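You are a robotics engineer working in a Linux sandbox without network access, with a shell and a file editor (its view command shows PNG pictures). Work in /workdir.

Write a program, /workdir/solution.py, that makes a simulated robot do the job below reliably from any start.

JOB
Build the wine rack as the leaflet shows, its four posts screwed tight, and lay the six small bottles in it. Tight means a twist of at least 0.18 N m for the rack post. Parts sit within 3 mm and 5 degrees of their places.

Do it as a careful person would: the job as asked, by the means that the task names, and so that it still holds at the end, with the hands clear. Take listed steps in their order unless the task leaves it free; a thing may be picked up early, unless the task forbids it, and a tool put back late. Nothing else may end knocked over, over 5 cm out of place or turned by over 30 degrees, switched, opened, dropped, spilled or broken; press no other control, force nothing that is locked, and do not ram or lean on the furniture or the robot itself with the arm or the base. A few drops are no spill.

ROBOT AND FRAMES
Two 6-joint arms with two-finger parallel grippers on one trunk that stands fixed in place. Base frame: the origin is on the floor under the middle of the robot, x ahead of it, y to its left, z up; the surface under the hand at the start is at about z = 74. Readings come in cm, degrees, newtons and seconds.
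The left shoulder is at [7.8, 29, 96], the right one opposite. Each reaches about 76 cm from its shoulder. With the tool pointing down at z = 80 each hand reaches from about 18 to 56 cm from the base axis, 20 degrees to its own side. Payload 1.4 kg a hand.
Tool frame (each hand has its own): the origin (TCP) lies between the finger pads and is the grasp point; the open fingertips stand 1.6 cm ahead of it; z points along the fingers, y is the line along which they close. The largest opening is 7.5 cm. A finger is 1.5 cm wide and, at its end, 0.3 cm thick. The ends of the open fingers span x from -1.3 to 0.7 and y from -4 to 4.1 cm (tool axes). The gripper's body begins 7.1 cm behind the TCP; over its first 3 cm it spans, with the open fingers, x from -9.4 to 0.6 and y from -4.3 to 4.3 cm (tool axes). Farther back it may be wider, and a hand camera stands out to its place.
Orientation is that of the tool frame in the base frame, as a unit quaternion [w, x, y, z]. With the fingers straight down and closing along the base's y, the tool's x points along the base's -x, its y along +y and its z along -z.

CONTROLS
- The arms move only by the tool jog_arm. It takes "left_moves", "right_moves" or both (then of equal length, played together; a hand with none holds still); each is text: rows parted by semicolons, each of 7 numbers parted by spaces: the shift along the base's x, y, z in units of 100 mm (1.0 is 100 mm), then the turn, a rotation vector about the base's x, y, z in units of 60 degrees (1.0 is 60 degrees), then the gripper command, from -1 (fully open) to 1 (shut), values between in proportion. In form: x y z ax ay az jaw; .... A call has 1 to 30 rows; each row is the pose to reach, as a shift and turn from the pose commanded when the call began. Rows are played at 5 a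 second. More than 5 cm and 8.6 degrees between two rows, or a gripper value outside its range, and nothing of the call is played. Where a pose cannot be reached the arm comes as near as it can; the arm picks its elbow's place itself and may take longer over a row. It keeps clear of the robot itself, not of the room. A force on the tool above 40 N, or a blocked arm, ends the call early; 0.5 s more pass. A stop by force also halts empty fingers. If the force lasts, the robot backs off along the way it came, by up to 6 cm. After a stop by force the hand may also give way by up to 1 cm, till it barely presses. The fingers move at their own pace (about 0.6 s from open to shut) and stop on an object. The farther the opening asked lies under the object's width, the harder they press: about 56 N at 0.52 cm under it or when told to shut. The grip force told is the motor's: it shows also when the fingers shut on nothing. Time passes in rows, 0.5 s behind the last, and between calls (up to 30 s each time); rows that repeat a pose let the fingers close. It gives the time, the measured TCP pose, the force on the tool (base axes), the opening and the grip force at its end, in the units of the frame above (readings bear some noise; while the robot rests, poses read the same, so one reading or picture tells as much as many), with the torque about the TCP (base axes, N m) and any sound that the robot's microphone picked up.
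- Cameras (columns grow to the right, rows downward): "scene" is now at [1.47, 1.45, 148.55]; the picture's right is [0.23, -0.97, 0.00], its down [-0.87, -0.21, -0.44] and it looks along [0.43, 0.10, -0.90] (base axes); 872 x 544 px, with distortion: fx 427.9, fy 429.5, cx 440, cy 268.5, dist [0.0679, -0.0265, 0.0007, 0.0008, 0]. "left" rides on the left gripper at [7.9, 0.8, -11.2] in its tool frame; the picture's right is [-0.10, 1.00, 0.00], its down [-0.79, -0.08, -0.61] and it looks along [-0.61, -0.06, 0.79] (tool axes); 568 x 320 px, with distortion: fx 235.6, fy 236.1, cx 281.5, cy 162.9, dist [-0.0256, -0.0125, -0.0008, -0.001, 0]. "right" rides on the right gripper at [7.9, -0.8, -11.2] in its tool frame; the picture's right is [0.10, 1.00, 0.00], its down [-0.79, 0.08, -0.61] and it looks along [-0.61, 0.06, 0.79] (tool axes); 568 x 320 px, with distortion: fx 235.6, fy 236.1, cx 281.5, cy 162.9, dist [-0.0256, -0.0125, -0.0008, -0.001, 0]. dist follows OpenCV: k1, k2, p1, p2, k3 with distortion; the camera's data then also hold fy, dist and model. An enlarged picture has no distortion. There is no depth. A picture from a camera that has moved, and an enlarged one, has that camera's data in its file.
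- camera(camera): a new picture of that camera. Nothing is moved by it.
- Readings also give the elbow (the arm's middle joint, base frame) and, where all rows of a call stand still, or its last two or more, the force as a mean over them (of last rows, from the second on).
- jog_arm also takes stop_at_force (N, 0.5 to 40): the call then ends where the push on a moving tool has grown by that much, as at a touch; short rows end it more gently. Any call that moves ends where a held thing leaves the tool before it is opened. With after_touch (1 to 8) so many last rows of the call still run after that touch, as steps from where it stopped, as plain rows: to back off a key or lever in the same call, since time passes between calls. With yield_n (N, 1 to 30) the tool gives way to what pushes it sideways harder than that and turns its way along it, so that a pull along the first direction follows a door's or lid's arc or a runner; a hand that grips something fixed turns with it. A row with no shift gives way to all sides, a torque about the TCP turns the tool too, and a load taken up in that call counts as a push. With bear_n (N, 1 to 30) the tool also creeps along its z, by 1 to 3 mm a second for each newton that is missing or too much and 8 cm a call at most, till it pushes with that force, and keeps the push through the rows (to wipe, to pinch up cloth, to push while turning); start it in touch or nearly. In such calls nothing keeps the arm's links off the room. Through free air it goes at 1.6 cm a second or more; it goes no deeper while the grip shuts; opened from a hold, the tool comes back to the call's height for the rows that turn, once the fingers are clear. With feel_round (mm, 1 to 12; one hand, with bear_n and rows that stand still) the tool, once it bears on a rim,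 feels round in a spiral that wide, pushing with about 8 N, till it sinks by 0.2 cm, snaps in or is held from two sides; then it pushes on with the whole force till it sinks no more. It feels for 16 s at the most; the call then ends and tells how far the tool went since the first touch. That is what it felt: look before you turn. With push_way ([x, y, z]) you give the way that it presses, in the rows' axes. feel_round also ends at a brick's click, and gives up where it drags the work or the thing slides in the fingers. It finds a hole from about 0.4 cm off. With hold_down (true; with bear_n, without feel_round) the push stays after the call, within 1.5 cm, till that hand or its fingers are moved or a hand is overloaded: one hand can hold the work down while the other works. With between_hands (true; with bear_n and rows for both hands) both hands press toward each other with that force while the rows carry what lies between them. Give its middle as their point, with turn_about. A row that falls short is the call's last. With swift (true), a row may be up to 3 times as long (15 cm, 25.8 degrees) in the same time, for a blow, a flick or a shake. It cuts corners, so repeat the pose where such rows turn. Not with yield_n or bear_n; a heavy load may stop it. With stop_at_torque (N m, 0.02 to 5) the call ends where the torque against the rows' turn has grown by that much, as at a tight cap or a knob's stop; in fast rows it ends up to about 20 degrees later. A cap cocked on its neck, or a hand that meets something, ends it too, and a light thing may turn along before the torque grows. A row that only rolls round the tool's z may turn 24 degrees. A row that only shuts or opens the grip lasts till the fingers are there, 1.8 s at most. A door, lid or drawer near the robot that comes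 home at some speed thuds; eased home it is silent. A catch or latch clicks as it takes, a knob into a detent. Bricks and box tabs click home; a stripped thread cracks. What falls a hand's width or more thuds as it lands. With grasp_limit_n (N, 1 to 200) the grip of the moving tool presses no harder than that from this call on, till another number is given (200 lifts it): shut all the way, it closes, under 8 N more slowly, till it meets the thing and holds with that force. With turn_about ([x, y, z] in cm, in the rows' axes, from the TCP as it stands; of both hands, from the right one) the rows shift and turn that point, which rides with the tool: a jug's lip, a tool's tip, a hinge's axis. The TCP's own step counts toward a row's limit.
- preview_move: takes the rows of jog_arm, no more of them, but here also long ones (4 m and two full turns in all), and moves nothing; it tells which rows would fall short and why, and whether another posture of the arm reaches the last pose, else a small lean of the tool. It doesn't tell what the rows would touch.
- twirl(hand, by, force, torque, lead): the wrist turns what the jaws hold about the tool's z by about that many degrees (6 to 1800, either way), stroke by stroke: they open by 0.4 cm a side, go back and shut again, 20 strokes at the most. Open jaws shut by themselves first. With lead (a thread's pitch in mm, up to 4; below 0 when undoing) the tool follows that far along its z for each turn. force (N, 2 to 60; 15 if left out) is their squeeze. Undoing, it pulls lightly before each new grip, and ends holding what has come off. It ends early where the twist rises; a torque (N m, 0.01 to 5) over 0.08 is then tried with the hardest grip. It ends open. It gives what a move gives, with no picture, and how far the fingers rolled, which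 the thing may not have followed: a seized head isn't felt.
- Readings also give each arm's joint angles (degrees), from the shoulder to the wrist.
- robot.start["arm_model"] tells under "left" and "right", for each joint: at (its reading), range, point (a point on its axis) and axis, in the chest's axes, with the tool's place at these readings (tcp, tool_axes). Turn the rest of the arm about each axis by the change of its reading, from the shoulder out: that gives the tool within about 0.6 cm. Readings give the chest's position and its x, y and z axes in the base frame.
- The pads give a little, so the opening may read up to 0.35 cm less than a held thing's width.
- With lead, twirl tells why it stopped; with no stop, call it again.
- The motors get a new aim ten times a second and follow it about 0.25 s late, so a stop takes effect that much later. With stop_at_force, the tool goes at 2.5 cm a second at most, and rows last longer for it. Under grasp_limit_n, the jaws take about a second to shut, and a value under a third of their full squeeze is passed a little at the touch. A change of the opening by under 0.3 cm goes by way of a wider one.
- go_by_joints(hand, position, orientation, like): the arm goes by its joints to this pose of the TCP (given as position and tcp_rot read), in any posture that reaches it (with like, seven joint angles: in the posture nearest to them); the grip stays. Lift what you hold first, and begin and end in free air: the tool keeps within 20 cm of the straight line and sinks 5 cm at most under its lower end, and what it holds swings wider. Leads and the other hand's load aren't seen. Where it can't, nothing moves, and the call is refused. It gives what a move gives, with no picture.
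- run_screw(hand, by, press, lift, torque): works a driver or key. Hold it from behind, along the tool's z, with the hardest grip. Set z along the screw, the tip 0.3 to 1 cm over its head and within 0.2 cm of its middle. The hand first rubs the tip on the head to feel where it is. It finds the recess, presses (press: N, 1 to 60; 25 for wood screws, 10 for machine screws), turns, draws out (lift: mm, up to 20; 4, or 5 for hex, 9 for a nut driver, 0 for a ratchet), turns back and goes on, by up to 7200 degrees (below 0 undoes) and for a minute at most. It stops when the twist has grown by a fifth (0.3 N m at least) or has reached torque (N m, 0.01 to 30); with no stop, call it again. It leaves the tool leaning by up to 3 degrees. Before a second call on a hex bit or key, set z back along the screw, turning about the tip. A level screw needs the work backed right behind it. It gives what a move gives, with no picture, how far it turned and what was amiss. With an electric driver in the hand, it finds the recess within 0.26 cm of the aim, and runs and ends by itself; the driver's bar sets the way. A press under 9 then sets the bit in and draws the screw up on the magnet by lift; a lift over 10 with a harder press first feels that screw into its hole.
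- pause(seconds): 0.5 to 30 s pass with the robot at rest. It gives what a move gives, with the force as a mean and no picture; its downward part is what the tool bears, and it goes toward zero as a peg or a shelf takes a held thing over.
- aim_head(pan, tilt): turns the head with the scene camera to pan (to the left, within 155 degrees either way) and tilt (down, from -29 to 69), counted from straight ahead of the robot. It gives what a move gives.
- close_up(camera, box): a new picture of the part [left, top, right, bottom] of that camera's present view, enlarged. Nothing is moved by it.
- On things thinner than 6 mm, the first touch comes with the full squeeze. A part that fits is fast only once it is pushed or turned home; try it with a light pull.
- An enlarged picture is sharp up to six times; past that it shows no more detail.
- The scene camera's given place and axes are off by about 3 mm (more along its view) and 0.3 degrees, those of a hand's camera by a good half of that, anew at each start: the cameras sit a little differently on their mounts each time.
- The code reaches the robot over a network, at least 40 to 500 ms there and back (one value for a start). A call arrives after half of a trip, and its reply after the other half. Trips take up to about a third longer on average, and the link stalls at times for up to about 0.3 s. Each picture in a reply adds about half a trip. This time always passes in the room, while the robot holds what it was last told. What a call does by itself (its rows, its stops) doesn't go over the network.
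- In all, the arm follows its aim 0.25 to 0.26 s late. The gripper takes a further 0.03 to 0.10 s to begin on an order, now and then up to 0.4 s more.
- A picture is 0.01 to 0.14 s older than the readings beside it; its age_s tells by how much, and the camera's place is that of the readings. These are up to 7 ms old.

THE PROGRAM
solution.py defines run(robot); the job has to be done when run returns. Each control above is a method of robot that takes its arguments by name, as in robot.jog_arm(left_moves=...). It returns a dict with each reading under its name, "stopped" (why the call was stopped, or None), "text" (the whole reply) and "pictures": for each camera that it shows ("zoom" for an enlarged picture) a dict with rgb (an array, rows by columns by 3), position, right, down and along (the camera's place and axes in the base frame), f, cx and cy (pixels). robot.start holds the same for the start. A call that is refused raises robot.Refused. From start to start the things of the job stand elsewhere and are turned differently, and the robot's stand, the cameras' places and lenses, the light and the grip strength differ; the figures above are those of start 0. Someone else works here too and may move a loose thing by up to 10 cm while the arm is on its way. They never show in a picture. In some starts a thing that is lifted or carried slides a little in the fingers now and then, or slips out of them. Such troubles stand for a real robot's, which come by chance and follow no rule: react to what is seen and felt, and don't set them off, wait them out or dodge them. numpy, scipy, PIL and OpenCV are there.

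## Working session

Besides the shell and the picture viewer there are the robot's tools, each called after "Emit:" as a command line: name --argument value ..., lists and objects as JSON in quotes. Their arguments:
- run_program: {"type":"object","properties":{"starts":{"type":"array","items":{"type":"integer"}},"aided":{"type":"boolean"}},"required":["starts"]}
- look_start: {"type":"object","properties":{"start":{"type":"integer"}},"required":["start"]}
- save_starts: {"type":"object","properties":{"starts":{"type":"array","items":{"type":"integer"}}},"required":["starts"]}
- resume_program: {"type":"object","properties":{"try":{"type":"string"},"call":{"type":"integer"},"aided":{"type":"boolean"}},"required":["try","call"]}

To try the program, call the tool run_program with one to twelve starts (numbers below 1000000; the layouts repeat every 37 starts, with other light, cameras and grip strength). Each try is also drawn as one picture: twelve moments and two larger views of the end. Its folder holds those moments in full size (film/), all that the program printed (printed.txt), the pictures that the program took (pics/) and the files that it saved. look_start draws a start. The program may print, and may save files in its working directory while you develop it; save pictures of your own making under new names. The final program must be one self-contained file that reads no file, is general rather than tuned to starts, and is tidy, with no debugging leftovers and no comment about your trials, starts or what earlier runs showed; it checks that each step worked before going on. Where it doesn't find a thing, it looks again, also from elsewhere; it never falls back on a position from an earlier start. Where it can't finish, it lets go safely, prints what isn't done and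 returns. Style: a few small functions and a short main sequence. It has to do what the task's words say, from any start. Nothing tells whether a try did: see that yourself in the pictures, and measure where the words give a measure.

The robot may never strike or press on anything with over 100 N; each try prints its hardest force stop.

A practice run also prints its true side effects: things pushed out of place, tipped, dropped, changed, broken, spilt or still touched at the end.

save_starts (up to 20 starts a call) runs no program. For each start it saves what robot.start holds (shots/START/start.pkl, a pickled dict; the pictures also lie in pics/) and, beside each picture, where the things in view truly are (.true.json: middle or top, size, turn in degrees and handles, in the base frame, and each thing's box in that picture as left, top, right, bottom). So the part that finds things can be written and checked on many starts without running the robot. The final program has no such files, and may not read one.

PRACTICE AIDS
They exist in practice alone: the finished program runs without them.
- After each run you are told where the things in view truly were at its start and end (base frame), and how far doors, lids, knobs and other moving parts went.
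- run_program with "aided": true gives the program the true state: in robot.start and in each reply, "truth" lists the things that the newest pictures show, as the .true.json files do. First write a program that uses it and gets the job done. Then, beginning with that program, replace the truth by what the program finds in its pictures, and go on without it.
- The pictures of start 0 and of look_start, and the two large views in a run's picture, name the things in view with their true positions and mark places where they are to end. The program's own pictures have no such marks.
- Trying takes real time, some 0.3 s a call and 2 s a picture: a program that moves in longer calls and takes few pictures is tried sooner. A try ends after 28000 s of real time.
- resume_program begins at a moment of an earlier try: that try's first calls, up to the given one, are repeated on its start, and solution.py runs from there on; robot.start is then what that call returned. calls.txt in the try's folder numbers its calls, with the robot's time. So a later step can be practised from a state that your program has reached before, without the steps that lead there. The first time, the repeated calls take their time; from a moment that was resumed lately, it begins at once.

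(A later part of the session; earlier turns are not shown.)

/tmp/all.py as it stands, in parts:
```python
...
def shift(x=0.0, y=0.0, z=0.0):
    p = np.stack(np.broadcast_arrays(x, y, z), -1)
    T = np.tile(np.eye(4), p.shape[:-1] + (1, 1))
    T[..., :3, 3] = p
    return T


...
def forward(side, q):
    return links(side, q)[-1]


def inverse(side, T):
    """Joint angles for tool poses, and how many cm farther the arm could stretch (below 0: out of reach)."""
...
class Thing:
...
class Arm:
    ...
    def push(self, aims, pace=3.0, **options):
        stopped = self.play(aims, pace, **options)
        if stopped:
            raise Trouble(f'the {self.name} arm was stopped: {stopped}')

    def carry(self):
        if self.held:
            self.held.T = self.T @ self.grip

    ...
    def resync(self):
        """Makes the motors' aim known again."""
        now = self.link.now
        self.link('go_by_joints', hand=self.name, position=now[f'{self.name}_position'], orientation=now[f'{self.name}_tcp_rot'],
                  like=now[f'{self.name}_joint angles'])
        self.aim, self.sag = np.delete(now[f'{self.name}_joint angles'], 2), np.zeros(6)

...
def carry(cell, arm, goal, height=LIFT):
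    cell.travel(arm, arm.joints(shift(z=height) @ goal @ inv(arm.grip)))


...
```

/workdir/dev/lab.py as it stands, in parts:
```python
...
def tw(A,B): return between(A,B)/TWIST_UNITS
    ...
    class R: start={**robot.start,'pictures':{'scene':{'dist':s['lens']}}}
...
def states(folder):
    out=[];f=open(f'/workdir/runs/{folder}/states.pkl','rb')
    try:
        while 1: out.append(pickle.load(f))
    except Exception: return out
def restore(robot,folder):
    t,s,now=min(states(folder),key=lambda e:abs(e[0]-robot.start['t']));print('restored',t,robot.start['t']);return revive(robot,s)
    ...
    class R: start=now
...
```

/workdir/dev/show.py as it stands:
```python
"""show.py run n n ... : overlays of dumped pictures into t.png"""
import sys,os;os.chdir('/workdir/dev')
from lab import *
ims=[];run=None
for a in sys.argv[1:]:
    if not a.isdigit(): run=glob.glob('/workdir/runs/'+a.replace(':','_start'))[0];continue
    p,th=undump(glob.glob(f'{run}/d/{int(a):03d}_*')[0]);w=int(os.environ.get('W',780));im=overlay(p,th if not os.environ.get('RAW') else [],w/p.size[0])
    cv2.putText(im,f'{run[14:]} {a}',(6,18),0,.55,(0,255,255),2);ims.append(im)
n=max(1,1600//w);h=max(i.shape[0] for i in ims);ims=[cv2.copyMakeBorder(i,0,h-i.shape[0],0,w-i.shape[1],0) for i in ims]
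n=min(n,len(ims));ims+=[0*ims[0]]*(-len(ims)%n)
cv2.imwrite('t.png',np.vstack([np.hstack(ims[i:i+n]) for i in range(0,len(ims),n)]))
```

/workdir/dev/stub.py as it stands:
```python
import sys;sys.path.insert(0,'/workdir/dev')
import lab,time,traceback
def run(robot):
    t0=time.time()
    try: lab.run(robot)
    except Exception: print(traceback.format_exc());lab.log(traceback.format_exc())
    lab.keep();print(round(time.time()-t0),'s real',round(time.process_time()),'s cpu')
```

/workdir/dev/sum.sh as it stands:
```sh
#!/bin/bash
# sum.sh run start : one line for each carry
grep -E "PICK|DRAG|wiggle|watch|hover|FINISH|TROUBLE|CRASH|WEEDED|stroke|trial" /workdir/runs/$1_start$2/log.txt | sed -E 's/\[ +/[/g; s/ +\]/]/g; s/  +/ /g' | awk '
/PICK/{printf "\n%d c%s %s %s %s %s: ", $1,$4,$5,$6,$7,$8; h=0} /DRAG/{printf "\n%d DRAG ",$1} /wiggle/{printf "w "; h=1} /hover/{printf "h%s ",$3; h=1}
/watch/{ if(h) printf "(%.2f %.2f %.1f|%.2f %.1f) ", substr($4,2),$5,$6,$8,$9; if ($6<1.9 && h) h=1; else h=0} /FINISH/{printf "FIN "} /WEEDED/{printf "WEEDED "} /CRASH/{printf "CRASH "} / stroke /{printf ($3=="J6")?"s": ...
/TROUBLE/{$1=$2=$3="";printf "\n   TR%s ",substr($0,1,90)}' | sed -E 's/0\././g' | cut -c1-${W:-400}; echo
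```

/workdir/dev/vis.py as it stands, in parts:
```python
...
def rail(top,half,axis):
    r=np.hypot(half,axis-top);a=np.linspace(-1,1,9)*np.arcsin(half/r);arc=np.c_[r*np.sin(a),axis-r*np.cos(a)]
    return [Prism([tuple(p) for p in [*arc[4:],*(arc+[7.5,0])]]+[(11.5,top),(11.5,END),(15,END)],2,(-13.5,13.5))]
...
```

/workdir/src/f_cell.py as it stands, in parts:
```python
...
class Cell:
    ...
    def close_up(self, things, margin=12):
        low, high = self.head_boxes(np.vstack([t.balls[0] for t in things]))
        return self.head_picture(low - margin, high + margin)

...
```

```bash
cd /workdir; W=260 dev/sum.sh 025 45 | tail -20; W=260 dev/sum.sh 025 40 | head -52
```

```text
1532 c930 r bottle rail(41,-28,76.2) g1: h7 (.09 -.08 2.2|.07 1.9) FIN 
1594 c970 r neck rail(39,-23,76.7) g1: h7 (-.09 .01 2.2|-.06 2.3) FIN 
1643 c1007 r cross tie(47,-35,75.3) g0: h7 (-.01 -.11 .5|-.11 .5) (-.01 -.11 -.0|-.11 -.0) FIN 
1690 c1044 l cross tie(36,35,75.3) g0: h7 (-.03 -.05 .5|-.05 .4) FIN 
1740 c1079 r bottle(51,-14,82.4) g15 cost: 
1793 c1105 r bottle(42,-26,83.9) g4 cost: h7 (-.07 .16 -.1|.16 -.0) (.31 -.04 1.6|-.04 1.9) h7 (-.11 .08 -.0|.08 -.1) FIN 
1851 c1150 r bottle(45,-60,76.4) g7 cost: 
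1894 c1175 r bottle(48,-37,77.4) g4 cost: h7 (.13 .02 .4|.02 .1) FIN 
   TR   1209 no way to move a bottle 
   TR   1217 no way to move a bottle 
   TR   1223 no way to move a bottle 
   TR   1229 no way to move a bottle 
   TR   1235 no way to move a bottle 
   TR   1241 no way to move a bottle 
   TR   1247 no way to move a bottle 
   TR   1253 no way to move a bottle 
   TR   1259 no way to move a bottle 
   TR   1265 no way to move a bottle 
   TR   1271 no way to move a bottle 


87 c34 r bottle rail(36,13,76.2) g1: h7 (-.06 .12 2.0|.08 2.0) w 
   TR   73 the bottle rail does not sit in the fingers as it should WEEDED 
242 c113 r bottle rail(50,-13,75.5) g0: h11 (-.05 -.09 1.9|-.03 1.0) FIN 
298 c157 l neck rail(36,8,76.7) g0: h7 (.44 .04 .9|.05 1.2) (-.06 -.03 1.2|.13 1.3) w (-.07 .14 .1|.07 -.0) FIN 
358 c201 r post(26,-55,79.8) g0 cost: h11 (-.16 -.06 1.1|-.06 1.1) (-.06 -.08 3.0|-.04 3.0) h7 (.04 .09 1.0|.07 1.0) (.09 .06 3.0|.03 3.0) h11 (.07 -.07 .5|-.12 .5) ssssssSFIN 
548 c309 l post(37,41,79.1) g0 cost: h7 (.02 -.06 .5|-.06 .5) sssssssFIN 
703 c383 l post(27,26,79.8) g0 cost: 
   TR   390 the post is not where it was WEEDED 
839 c435 l post(27,26,79.7) g0 cost: h11 (.06 .07 .4|.03 .4) ssssssSFIN 
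1011 c517 r post(20,-4,75.3) g13 cost: 
1066 c547 l post(31,12,76.0) g11 cost: WEEDED 
   TR   553 something has been moved 
1103 c561 l post(30,12,76.1) g11 cost: 
1149 c587 r post(43,-6,8.7) g0 cost: h7 (.08 -.07 .4|-.11 .4) ssssssSFIN 
1315 c665 r bottle(19,-52,83.9) g4 cost: h7 (.10 -.03 -.0|-.03 .0) FIN 
1366 c700 l bottle(26,41,83.2) g2 cost: h11 (-.10 .01 .1|.01 .1) 
   TR   742 the bottle does not sit in its place FIN 
1449 c751 l bottle(20,24,84.0) g2 cost: h7 (.04 -.11 -.1|-.11 -.0) FIN 
1497 c784 r bottle(40,-18,79.5) g2 cost: h7 (.01 .24 .1|.24 .0) (.23 .04 2.1|.04 2.2) h7 (-.10 -.03 -.0|-.03 -.0) FIN 
1564 c831 r bottle rail(35,-39,76.3) g0: h11 (.11 -.07 2.4|.00 2.3) FIN 
1611 c872 r neck rail(42,-64,75.9) g0: h7 (.06 -.13 2.3|-.02 2.1) FIN 
1656 c909 l cross tie(45,21,75.3) g1: h7 (.02 .01 .3|.01 .3) FIN 
1707 c945 r cross tie(43,-45,75.3) g0: h7 (-.02 .00 .6|.00 .6) (-.00 -.05 .1|-.05 .0) FIN 
1766 c984 l bottle(39,44,76.4) g5 cost: 
1811 c1007 l bottle(38,39,83.1) g4 cost: h7 (-.01 -.01 -.1|-.01 -.1) FIN 
1857 c1040 r bottle(26,-14,76.3) g16 cost: 
1913 c1065 l bottle(24,-2,83.2) g0 cost: h7 
   TR   1093 the base is not where it was 
1998 c1112 l bottle(26,-5,83.2) g5 cost: 
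2041 c1136 l bottle(25,3,83.0) g4 cost: h7 (.11 .12 .0|.12 -.1) 
   TR   1170 the bottle does not sit in its place FIN 
2104 c1178 r bottle(44,-3,87.8) g4 cost: h7 (.07 .10 -.1|.10 .0) 
   TR   1212 the bottle does not sit in its place FIN 
2165 c1220 r bottle(40,-18,87.8) g4 cost: h7 (-.13 .09 -.1|.09 .1) 
   TR   1254 the bottle does not sit in its place FIN 
2222 c1262 r bottle(40,-18,87.8) g4 cost: h7 (-.08 -.06 .1|-.06 .1) FIN 
2266 c1296 r bottle(66,-51,76.4) g11 cost: 
2305 c1320 r bottle(42,-49,77.6) g4 cost: h7 (-.18 -.24 .6|-.24 .3) (.18 -.67 2.0|-.66 2.3) h11 (-.05 .19 .5|.19 .2) (.10 -.32 1.6|-.32 1.7) h11 (-.19 .23 .7|.23 .5) (.06 -.17 1.7|-.17 1.9) h7 
   TR   1388 the base is not where it was 
   TR   1389 no free way for the right arm 
2440 c1409 l bottle(48,14,83.8) g4 cost: h7 (.30 -.08 .5|-.07 -.0) FIN WEEDED 
   TR   1446 a part has left its place 
   TR   1459 no way to move a cross tie WEEDED 
   TR   1501 no way to move a cross tie 
   TR   1509 no way to move a cross tie 
   TR   1515 no way to move a cross tie 
   TR   1521 no way to move a cross tie 
   TR   1527 no way to move a cross tie 
   TR   1533 no way to move a cross tie 
   TR   1539 no way to move a cross tie 
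   TR   1545 no way to move a cross tie 
```

```bash
cd /workdir; for s in 37 38 40 44 45 47 48 51 52 53 54 55; do echo "== $s"; grep -E "resync|FAILED" runs/025_start$s/log.txt | tail -n +3 | sed -E 's/\[ +/[/g; s/  +/ /g; s/moved.*sup/sup/' | cut -c1-90 | head -14 | tr '\n' ';'; echo; done; grep -E "^ *(13[2-9]|14[0-9]|15[0-8])\." runs/025_start37/log.txt | grep -E "move|>>|resync" | sed -E 's/\[ +/[/g; s/  +/ /g' | cut -c1-220; sed -n 60,82p runs/025_start37/calls.txt | cut -c1-200
```

```text
== 37
 137.9 resync right [-0.03 -6.37 14.16 -6.53 -1.51 0.43]; 139.9 look r 41 FAILED sup 0.16 500; 157.8 look r 45 FAILED sup 0.20 944; 170.9 resync right [-0.74 1.61 -6.09 6.05 -1.83 -0.59]; 213.3 resync left [1.3 6.36 -8.3 6.32 2.78 -1.6 ]; 1114.8 resync right [0.24 -0.58 3.55 -1.37 -0.55 -0.39]; 1119.0 resync right [-0.51 1.65 -1.29 7.51 -0.7 -0.61]; 1183.8 resync right [-0.91 -1.52 6.29 -4.12 -2.2 -0.24]; 1264.1 resync right [0.18 1.23 -1.42 10.12 -1.26 0.6 ]; 1594.6 resync right [-0.16 -2.1 1.56 11.57 -1.01 -0.56]; 1603.6 look r 802 FAILED sup 0.17 899;
== 38
 885.6 resync left [-3.59 -5.35 0.33 -1.63 -9.66 -8.32]; 942.1 resync left [-5.07 0.26 -1.62 -0.03 -4.72 -0.64]; 962.6 resync left [-0.45 2.67 4.71 -6.59 -1.7 -1.11]; 1008.1 resync left [-4.3 -4.74 1.09 -0.14 -6.29 -4.06]; 1028.0 resync left [-1.41 2.53 2.94 -5.07 -1.2 -1.9 ]; 1063.0 resync left [-4.77 0.87 -1.51 -0.47 -3.68 -4.93]; 1119.9 resync left [-2.82 1.45 -3. -0.38 -3.26 -7.43]; 1140.7 resync left [-0.04 2.49 4.54 -6.39 -0.9 -1.07]; 1186.7 resync left [-1.76 -6.35 4.11 -1.99 -5.56 -2.01]; 1241.0 resync left [-1.89 -2.92 8.05 -4.77 0.25 -2.54]; 2131.7 resync right [-0.36 4.18 -6.5 2.77 1.91 4.91];
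== 40
 1054.4 resync right [0.32 -2.38 10.67 -5.54 -0.44 1.98]; 1056.3 look r 328 FAILED sup 0.11 566; 1066.8 look r 330 FAILED sup 0.11 610; 1094.2 look l 332 FAILED sup 0.30 1082; 1408.1 resync left [-0.1 2.85 -7.68 0.28 -0.69 -0.72]; 1546.2 look r 498 FAILED sup 0.33 513; 1557.3 look r 506 FAILED sup 0.26 515; 1965.0 look l 678 FAILED sup 0.22 528; 2314.5 look r 840 FAILED sup 0.31 127; 2363.9 look r 871 FAILED sup 0.42 559; 2391.3 look r 895 FAILED sup 0.30 561;
== 44
 1335.4 resync left [-0.8 4.91 -8.95 5.31 -2.26 -1.55]; 1564.5 look l 604 FAILED sup 0.30 802; 1576.3 look l 612 FAILED sup 0.29 788; 1586.1 resync left [-0.32 0.4 0.49 0.36 -4.24 1.02]; 1707.2 look l 674 FAILED sup 0.41 460;
== 45
 984.0 resync left [-0.38 3.82 -2.82 4.06 1.61 -1.91]; 1197.3 resync right [0.27 -0.53 -2.27 3.71 -3.15 1.3 ]; 1297.2 resync right [0.17 1.56 0.36 10.52 -3.84 0.75]; 1399.5 resync left [-0.9 0.06 -0.48 -2.21 -0.8 0.2 ];
== 47
 1741.2 resync right [0.02 1.11 0.24 -2.6 -0.81 1.93];
== 48
 1365.5 look l 399 FAILED sup 0.39 493;
== 51
 743.9 look r 228 FAILED sup 0.48 167; 1351.9 look r 370 FAILED sup 0.48 670; 1476.8 resync left [0.23 5.85 -9.79 4.61 0.12 -2.9 ]; 1872.0 look r 615 FAILED sup 0.15 426; 1894.2 resync right [0.43 -0.96 -3.01 3.2 1.05 4.47];
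== 52
 1095.7 look l 355 FAILED sup 0.48 421; 1108.0 look l 371 FAILED sup 0.32 424; 1120.7 look l 387 FAILED sup 0.24 425; 1132.7 look l 399 FAILED sup 0.20 421; 1286.2 look r 471 FAILED sup 0.15 355; 1315.3 resync right [-2.5 4.5 -4.37 0.24 4.75 6.21]; 1382.5 look r 506 FAILED sup 0.15 346; 1398.1 resync right [-0.33 0.21 0.72 1.36 -4.4 0.57]; 1499.3 look r 554 FAILED sup 0.16 338; 1520.6 resync right [-0.29 1.19 -0.98 1.36 -1.03 -0.69];
== 53
 1100.3 look r 308 FAILED sup 0.26 287; 1102.9 look r 310 FAILED sup 0.41 266; 1150.1 look r 339 FAILED sup 0.29 402;
== 54
 1248.5 resync right [0.64 -0.06 1.38 -3.86 1.45 4.48]; 1384.4 resync left [-0.98 -4.03 3.67 -1.7 -2.2 -0.65];
== 55
 1195.7 resync left [0.54 1.98 -5.11 1.53 2.72 0.9 ]; 1599.5 resync right [0.03 0.3 -2.21 -2.1 2.23 2.83]; 1663.0 look l 522 FAILED sup 0.37 118;
 132.8 move r 6 [37.87 -23.89 81.17] err [-0.5 0.01 -0.95 -0.4 1.96 0.2 ] dq [0.2 1.91 -0.05 0.14 0. 0. ] sag [1.01 -2.19 1.84 -1.27 1.8 1.9 ] lag [0.6 1.03 1.16 1.41 1.27 0.85]
 137.9 move r 6 [45.93 7.56 85. ] err [0.04 1.36 1.41 -0.32 -2.39 0.68] dq [1.64 5.21 -13.48 6.68 2.04 0.62] sag [0.51 -2.69 2.34 -1.77 1.3 1.59] lag [0.34 0.79 0.9 1.14 1.5 1.01]
 137.9 resync right [-0.03 -6.37 14.16 -6.53 -1.51 0.43]
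 139.9 move r 1 [45.63 6.59 82.31] err [-0.26 0.39 -1.27 0.5 1.52 0.45] dq [0.04 2.21 -1.48 0.08 -1.46 -0.18] sag [-0.02 -0.5 0.5 -0.04 0.5 0.09] lag [0.36 1.07 1.16 1.16 1.22 0.95]
 139.9 look r 41 FAILED moved [0. 0. 0. 0. 0. 0.] off [0.26 0.15 -0.52 5.66 1.54 0.04] [1.71 0.02 -0.51] sup 0.16 500
 143.5 move r 6 [46.08 6.9 86.03] err [0.45 0.31 -1.28 0.84 -0.88 0.4 ] dq [-0.1 -2.56 8.13 -6.68 -0.1 -0.5 ] sag [-0.02 0. 0. 0.46 0.5 0.09] lag [0.36 1.33 1.4 1.4 1.2 0.95]
 146.3 move r 1 [45.17 5.11 79.98] err [-0. -0.06 -2.9 -1.87 0.18 -0.41] dq [0.37 3.25 0.37 -2.2 1.39 0.45] sag [-0.2 -0.5 -0.19 0.96 0. -0.13] lag [0.46 1.58 1.29 1.13 0.94 0.84]
 146.3 look r 43 ok moved [1.58 1.03 1.8 2. -3.18 0.37] off [-0.08 -1.37 -1.74 4.67 2.05 -0.85] [1.91 0.49 -0.67] sup 0.83 749
 149.1 move r 3 [46.48 6.16 80.13] err [1.33 0.99 0.28 1.58 -3.28 -0.71] dq [0.15 0.57 -1.59 -2.46 1.25 0.59] sag [-0.28 -0.79 0.31 1.46 -0.5 -0.43] lag [0.5 1.42 1.02 1.37 1.18 0.69]
 150.6 move r 3 [46.55 6.22 80.01] err [1.4 1.05 1.35 2.36 -3.23 -0.46] dq [-0.05 -0.47 -1.98 -1.51 0.55 0.29] sag [-0.25 -0.79 0.81 1.96 -0.77 -0.58] lag [0.48 1.41 1.27 1.6 1.31 0.78]
 152.9 move r 7 [46.43 6.36 79.79] err [1.28 1.19 2.28 2.72 -3.17 -0.3 ] dq [0.05 -1.42 -2.28 -0.47 0.25 0.29] sag [-0.25 -0.79 0.81 1.96 -0.77 -0.58] lag [0.48 1.41 1.27 1.6 1.31 0.78]
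 157.8 move r 7 [44.67 4.6 84.69] err [-0.31 -0.51 -1.89 -1.23 1.31 -0.1 ] dq [-0.18 0.86 2.57 -1.63 -0.02 -0.07] sag [-0.25 -1.22 0.31 2.46 -0.77 -0.58] lag [0.48 1.62 1.51 1.8 1.29 0.78]
 157.8 look r 45 FAILED moved [0. 0. 0. 0. 0. 0.] off [-0.08 -1.37 -1.74 4.67 2.05 -0.85] [1.91 0.49 -0.67] sup 0.20 944
60 127.0 s jog_arm
61 128.1 s jog_arm
62 129.2 s jog_arm
63 130.7 s jog_arm
64 132.8 s jog_arm
65 133.0 s close_up
66 137.9 s jog_arm
67 138.8 s go_by_joints
68 139.9 s jog_arm
69 140.0 s close_up
70 143.5 s jog_arm
71 146.3 s jog_arm
72 146.5 s close_up
73 147.2 s close_up
74 149.1 s jog_arm
75 150.6 s jog_arm
76 152.9 s jog_arm
77 154.0 s jog_arm
78 155.5 s jog_arm
79 157.8 s jog_arm
80 158.0 s close_up
81 166.0 s jog_arm
82 170.9 s jog_arm
```

```bash
cd /workdir; python3 dev/show.py 025:37 41 43 45 38; cd dev; python3 - <<'P'
from lab import *
for t,s,now in states('025_start37'):
    if 130<t<160:
        a=s['arms'][1];T=forward(-1,np.delete(now['right_joint angles'],2));R=shift(*now['right_position']);R[:3,:3]=Rotation.from_quat(now['right_tcp_rot'],scalar_first=True).as_matrix()
        r=[x for x in now['truth'] if x['name']=='bottle rail' and x['centre'][1]<20]
        print(round(t,1),now['right_joint angles'],'fk-read',tw(R,T),now['right_contact_force'],now['right_width'],[(x['centre'],x['yaw'],x['tilt']) for x in r], None if a['held'] is None else Thing(BOTTLE_RAIL,s['things'][a['held']][1]).middle)
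P
```

```text
130.7 [11.5, 22.3, 0.0, 128.8, 8.7, 91.5, 10.0] fk-read [-0.03 -0.01 -0.02  0.01  0.04 -0.04] [2.0, 0.1, 5.5] 1.95 [([35.0, -23.6, 76.2], 0.0, 0)] [ 34.7  -23.85  76.22]
132.8 [11.7, 16.5, 0.0, 124.8, 20.5, 91.5, 10.0] fk-read [-0.01  0.01 -0.01  0.02  0.03 -0.05] [0.5, -1.9, -5.2] 1.95 [([34.5, -23.7, 80.1], 1.0, 2)] [ 34.17 -24.    80.39]
132.8 [11.7, 16.5, 0.0, 124.8, 20.5, 91.5, 10.0] fk-read [-0.01  0.01 -0.01  0.02  0.03 -0.05] [0.5, -1.9, -5.2] 1.95 [([34.4, -23.7, 80.1], 1.0, 2)] [ 34.1  -23.85  80.31]
137.9 [44.8, 71.3, 0.0, 20.1, 72.2, 78.8, -50.2] fk-read [ 0.    0.   -0.03  0.02 -0.04 -0.05] [-5.5, -4.2, -1.3] 1.95 [([43.7, 0.9, 80.1], 95.0, 7)] [46.2   3.82 84.04]
138.8 [44.8, 69.3, 0.0, 23.5, 67.3, 78.9, -50.2] fk-read [ 0.02 -0.01  0.03  0.12 -0.06 -0.16] [-22.4, -22.3, -3.8] 1.95 [([43.6, 0.8, 78.5], 96.0, 7)] [46.2   3.82 84.04]
139.9 [43.2, 68.3, 0.0, 32.1, 65.6, 75.3, -51.0] fk-read [-0.01  0.01 -0.04 -0.02  0.1   0.02] [8.8, 9.7, -0.1] 1.95 [([43.4, 0.5, 77.3], 95.0, 8)] [45.82  2.87 81.3 ]
139.9 [43.2, 68.3, 0.0, 32.1, 65.6, 75.3, -51.0] fk-read [-0.01  0.01 -0.04 -0.02  0.1   0.02] [8.8, 9.7, -0.1] 1.95 [([43.4, 0.5, 77.3], 95.0, 8)] [45.82  2.87 81.3 ]
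143.5 [43.1, 65.2, 0.0, 29.9, 67.8, 75.2, -51.5] fk-read [-0.02  0.03  0.01 -0.04 -0.1   0.03] [-27.3, -23.7, -10.5] 1.95 [([44.7, 1.6, 81.8], 96.0, 4)] [46.34  3.22 84.88]
146.3 [43.3, 60.6, 0.0, 52.7, 47.8, 90.0, 0.6] fk-read [-0.04  0.04  0.    0.05 -0.02  0.03] [10.3, 9.5, -2.0] 1.95 [([44.7, 4.1, 80.5], 43.0, 8)] [42.31  2.66 79.09]
146.3 [43.3, 60.6, 0.0, 52.7, 47.8, 90.0, 0.6] fk-read [-0.04  0.04  0.    0.05 -0.02  0.03] [10.3, 9.5, -2.0] 1.95 [([44.3, 3.8, 80.1], 42.0, 7)] [43.96  3.71 80.64]
146.3 [43.3, 60.6, 0.0, 52.7, 47.8, 90.0, 0.6] fk-read [-0.04  0.04  0.    0.05 -0.02  0.03] [10.3, 9.5, -2.0] 1.95 [([43.0, 2.6, 78.4], 42.0, 3)] [44.04  3.75 80.43]
149.1 [43.2, 64.7, 0.0, 48.3, 50.7, 89.2, 1.4] fk-read [-0.05  0.02 -0.02  0.    0.05  0.04] [-10.1, -8.5, 2.3] 1.95 [([42.5, 2.3, 77.1], 42.0, 2)] [43.69  3.79 78.95]
150.6 [43.0, 64.3, 0.0, 49.4, 49.5, 88.5, 1.1] fk-read [ 0.01 -0.    0.03 -0.   -0.06  0.04] [7.1, 7.2, 9.1] 1.95 [([42.5, 2.2, 77.0], 42.0, 1)] [43.77  3.85 78.79]
152.9 [43.1, 64.1, 0.0, 50.3, 48.6, 88.2, 1.1] fk-read [-0.08 -0.   -0.05 -0.05  0.1   0.05] [5.6, 5.1, 15.3] 1.95 [([42.5, 2.2, 77.0], 42.0, 0)] [43.74  4.05 76.9 ]
154.0 [43.2, 63.5, 0.0, 50.7, 48.6, 88.5, 1.1] fk-read [-0.01  0.03  0.01  0.01  0.05  0.11] [-10.9, -9.8, 2.0] 1.95 [([42.6, 2.3, 77.0], 42.0, 0)] None
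155.5 [43.2, 64.0, 0.0, 50.4, 48.7, 88.5, 1.1] fk-read [-0.01  0.   -0.02  0.01  0.09  0.04] [-5.8, -5.6, 1.1] 3.93 [([42.6, 2.3, 77.0], 42.0, 0)] None
157.8 [43.1, 56.3, 0.0, 53.8, 54.8, 88.5, 1.1] fk-read [-0.02 -0.03 -0.07 -0.11  0.11 -0.05] [3.5, 2.7, -2.3] 3.93 [([42.6, 2.3, 77.0], 42.0, 0)] None
157.8 [43.1, 56.3, 0.0, 53.8, 54.8, 88.5, 1.1] fk-read [-0.02 -0.03 -0.07 -0.11  0.11 -0.05] [3.5, 2.7, -2.3] 3.93 [([42.6, 2.3, 77.0], 42.0, 0)] None
```

View /workdir/dev/t.png

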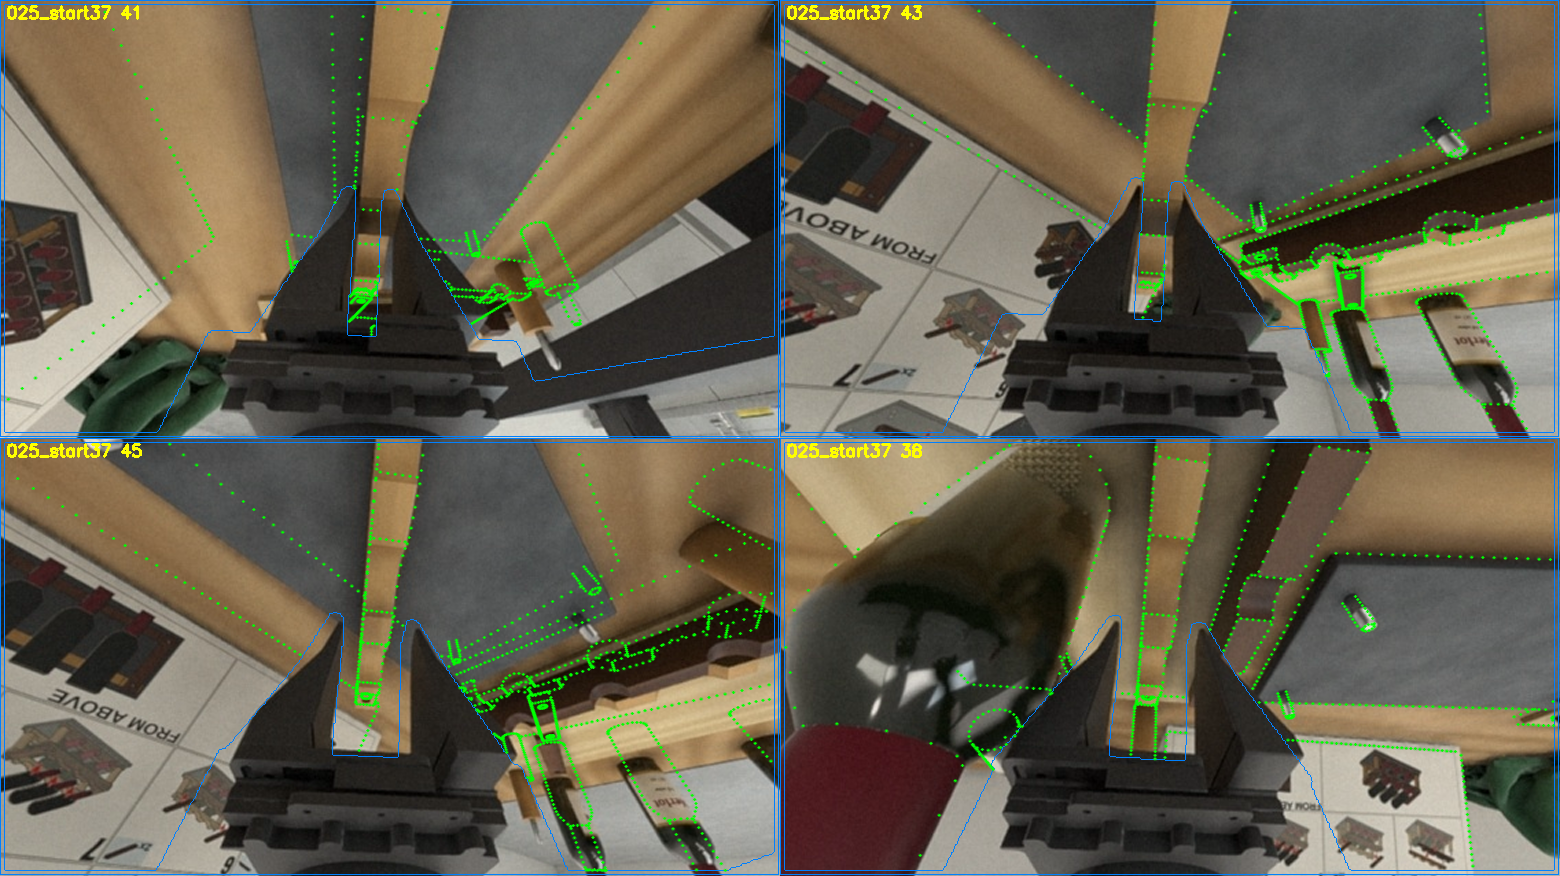

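```bash
cd /workdir; cat > solution.py <<'P'
import sys;sys.path.insert(0,'/workdir/dev')
import lab,traceback
from lab import *
def run(robot):
    c=restore(robot,'025_start37');arm=c.arms[1];rail=arm.held
    def tell(tag):
        now=c.link.now;arm.carry();r=[x for x in now['truth'] if x['name']=='bottle rail' and x['centre'][1]<20][0]
        print(tag,round(now['t'],1),arm.reading,now['right_position'],now['right_contact_force'],'true-model',np.array(r['centre'])-rail.middle,r['tilt'])
    try:
        print(robot.start['text'][:900]);print('aim',arm.aim,'spare',inverse(-1,forward(-1,arm.aim))[1])
        tell('start')
        for k in range(7): c.link('pause',seconds=.5);tell('pause')
        r=robot.close_up(camera='right',box=[0,0,568,320]);print(list(r))
        for dq in (10,20,30,40):
            arm.resync();arm.push([np.array([44.8,71.3-dq*.6,20+dq,72-dq*.4,78.8,-50.2])]*2);tell(f'bend {dq}')
            for k in range(3): c.link('pause',seconds=.5);tell('pause')
    except Exception: print(traceback.format_exc())
P
```

```text
(no output)
```

Emit:
resume_program --try "025_start37" --call 66 --aided true

```text
start 37: the program ran to its end; ended at 170 s after 28 calls; force stops 2, the hardest at 40 N; side effects: wr body is still touched; picture: runs/026_start37/film.png
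truly, at the start (base frame, cm): slate base middle [40.8, 2.2, 76.1], turned -86.0 degrees; neck rail middle [35.0, 23.5, 76.6], turned 0.0 degrees; bottle rail middle [35.0, 28.7, 76.2], turned 0.0 degrees; cross tie middle [43.5, 40.0, 75.4], turned -100.0 degrees; small merlot bottle middle [20.8, 56.7, 83.2], turned -153.0 degrees; small merlot bottle middle [35.0, 54.4, 83.2], turned -32.0 degrees; small merlot bottle middle [46.8, 55.5, 83.2], turned -107.0 degrees; neck rail middle [35.0, -18.5, 76.6], turned 0.0 degrees; bottle rail middle [35.0, -23.7, 76.2], turned 0.0 degrees; cross tie middle [46.8, -32.0, 75.4], turned 6.0 degrees; small merlot bottle middle [23.7, -7.8, 83.2], turned 61.0 degrees; small merlot bottle middle [32.6, -29.3, 84.0], turned -4.0 degrees; small merlot bottle middle [66.5, -42.1, 76.5], turned -96.0 degrees; rack post middle [50.1, 44.6, 79.8], turned -158.0 degrees; rack post middle [26.2, 15.7, 79.0], turned -132.0 degrees; rack post middle [54.9, -23.6, 79.0], turned -76.0 degrees
truly, at the end (base frame, cm): slate base middle [40.8, 2.2, 76.1], turned -86.0 degrees; neck rail middle [35.0, 23.5, 76.6], turned 0.0 degrees; bottle rail middle [37.0, 27.1, 76.2], turned -1.0 degrees; cross tie middle [43.5, 40.0, 75.4], turned -100.0 degrees; small merlot bottle middle [20.8, 56.7, 83.2], turned -153.0 degrees; small merlot bottle middle [35.0, 54.4, 83.2], turned -32.0 degrees; small merlot bottle middle [46.8, 55.5, 83.2], turned -107.0 degrees; neck rail middle [35.0, -18.5, 76.6], turned 0.0 degrees; bottle rail middle [42.7, -0.1, 84.4], turned 95.0 degrees; cross tie middle [46.8, -32.0, 75.4], turned 6.0 degrees; small merlot bottle middle [23.7, -7.8, 83.2], turned 61.0 degrees; small merlot bottle middle [32.6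, -29.3, 84.0], turned -4.0 degrees; small merlot bottle middle [66.5, -42.1, 76.5], turned -96.0 degrees; rack post middle [50.1, 44.6, 79.8], turned -158.0 degrees; rack post middle [26.2, 15.7, 79.0], turned -132.0 degrees; rack post middle [54.9, -23.6, 79.0], turned -76.0 degrees
3 [ 44.5  72.2  32.3  66.4  78.  -50.2] [44.04, 7.57, 79.24] [9.0, 8.8, 1.4] true-model [-0.25 -0.85 -1.06] 4
pause 144.4 [ 44.5  72.2  32.3  66.3  78.  -50.2] [44.03, 7.57, 79.23] [10.0, 8.8, 0.6] true-model [-0.28 -0.88 -1.05] 4
pause 145.6 [ 44.5  72.2  32.4  66.3  78.  -50.2] [44.03, 7.56, 79.23] [9.0, 8.5, 0.9] true-model [-0.25 -0.85 -1.01] 4
pause 146.8 [ 44.5  72.2  32.4  66.3  78.  -50.2] [44.02, 7.56, 79.23] [9.8, 8.3, 0.6] true-model [-0.25 -0.85 -1.01] 4
['stopped', 'text', '0.81 times; it has an f, cx and cy of its own', 'truth', 'pictures']
bend 10 149.5 [ 44.6  68.7  29.9  67.5  78.3 -49.9] [45.01, 8.51, 83.5] [0.7, -0.8, -4.9] true-model [-0.35 -0.98 -1.46] 3
pause 150.7 [ 44.6  68.7  29.9  67.5  78.3 -49.9] [45.01, 8.53, 83.53] [1.1, 0.1, -4.2] true-model [-0.35 -0.98 -1.36] 3
pause 151.9 [ 44.6  68.7  29.9  67.5  78.3 -49.9] [45.02, 8.55, 83.59] [0.3, 0.8, -4.0] true-model [-0.35 -0.98 -1.36] 3
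pause 153.2 [ 44.6  68.6  29.8  67.5  78.3 -49.9] [45.02, 8.56, 83.63] [0.7, 0.1, -3.0] true-model [-0.39 -0.93 -1.49] 3
bend 20 155.4 [ 44.6  61.7  38.9  65.8  78.3 -49.9] [43.95, 7.56, 85.51] [10.0, 9.8, 0.7] true-model [1.45 0.81 1.18] 7
pause 156.6 [ 44.6  62.1  39.   65.   78.3 -49.9] [44.09, 7.71, 85.17] [11.7, 9.6, -0.7] true-model [ 0.28 -0.25 -1.03] 3
pause 157.7 [ 44.6  62.1  39.5  64.9  78.3 -49.9] [43.99, 7.62, 84.94] [10.7, 10.4, 0.0] true-model [ 0.2  -0.34 -1.22] 3
pause 158.9 [ 44.7  62.1  39.5  64.9  78.3 -49.9] [43.98, 7.62, 84.95] [10.9, 9.6, -0.1] true-model [ 0.26 -0.4  -1.22] 3
bend 30 161.2 [ 44.6  55.8  48.2  61.5  78.3 -49.9] [43.27, 6.86, 86.45] [9.4, 8.3, 0.2] true-model [ 0.43 -0.11 -0.93] 3
pause 162.3 [ 44.6  55.8  48.7  61.5  78.3 -49.9] [43.13, 6.72, 86.23] [8.0, 8.0, 0.1] true-model [ 0.38 -0.16 -1.02] 3
pause 163.5 [ 44.6  55.8  48.7  61.5  78.3 -49.9] [43.12, 6.72, 86.23] [7.5, 7.7, -0.4] true-model [ 0.38 -0.16 -1.02] 3
pause 164.7 [ 44.6  55.7  48.7  61.5  78.3 -49.9] [43.12, 6.71, 86.23] [6.7, 7.1, 0.3] true-model [ 0.37 -0.17 -1.1 ] 3
bend 40 166.7 [ 44.7  49.6  58.4  57.9  78.3 -49.9] [41.79, 5.5, 86.91] [7.6, 8.6, 0.4] true-model [ 0.37 -0.09 -1.06] 3
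pause 168.0 [ 44.7  49.6  58.6  57.8  78.3 -49.9] [41.75, 5.47, 86.82] [7.4, 6.7, -0.1] true-model [ 0.4  -0.06 -0.97] 3
pause 169.2 [ 44.7  49.6  58.7  57.8  78.3 -49.9] [41.74, 5.46, 86.82] [7.8, 7.0, -0.3] true-model [ 0.44 -0.12 -0.93] 3
pause 170.4 [ 44.7  49.5  58.7  57.8  78.3 -49.9] [41.74, 5.46, 86.83] [7.9, 6.6, -0.1] true-model [ 0.42 -0.14 -1.01] 3
```

```bash
cd /workdir; ls; ls src dev; wc -l src/*; cat dev/build.sh
```

```text
dev
pics
runs
shots
solution.py
src
start0
dev:
__pycache__
bot.sh
build.sh
d
ed.py
ev.py
hooks.py
kin.py
kin0.py
lab.py
lay0.png
lay1.png
lay2.png
layouts.py
lg.sh
limit.txt
log.txt
looks.pkl
m0.png
m1.png
meas.py
o1.txt
o2.txt
show.py
src_022
stub.py
sum.sh
sv.py
t.png
t1.png
t1.py
t10.py
t11.py
t12.py
t13.py
t14.py
t15.py
t16.py
t17.py
t18.py
t19.py
t2.png
t2.py
t20.py
t21.py
t22.py
t23.py
t24.py
t3.png
t3.py
t4.py
t5.py
t6.py
t7.py
t8.py
t9.py
vis.py
xl.py

src:
a_geometry.py
b_shapes.py
c_vision.py
d_find.py
e_arm.py
f_cell.py
g_plan.py
h_handle.py
i_base.py
j_job.py
  129 src/a_geometry.py
  198 src/b_shapes.py
  213 src/c_vision.py
  154 src/d_find.py
  252 src/e_arm.py
  246 src/f_cell.py
  195 src/g_plan.py
  322 src/h_handle.py
   87 src/i_base.py
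  112 src/j_job.py
 1908 total
#!/bin/bash
# build.sh final -> self-contained solution.py ; build.sh dev -> logging stub
cd /workdir
if [ "$1" = dev ]; then cp dev/stub.py solution.py; else cat src/[a-z]_*.py > solution.py; fi
wc -l solution.py
```

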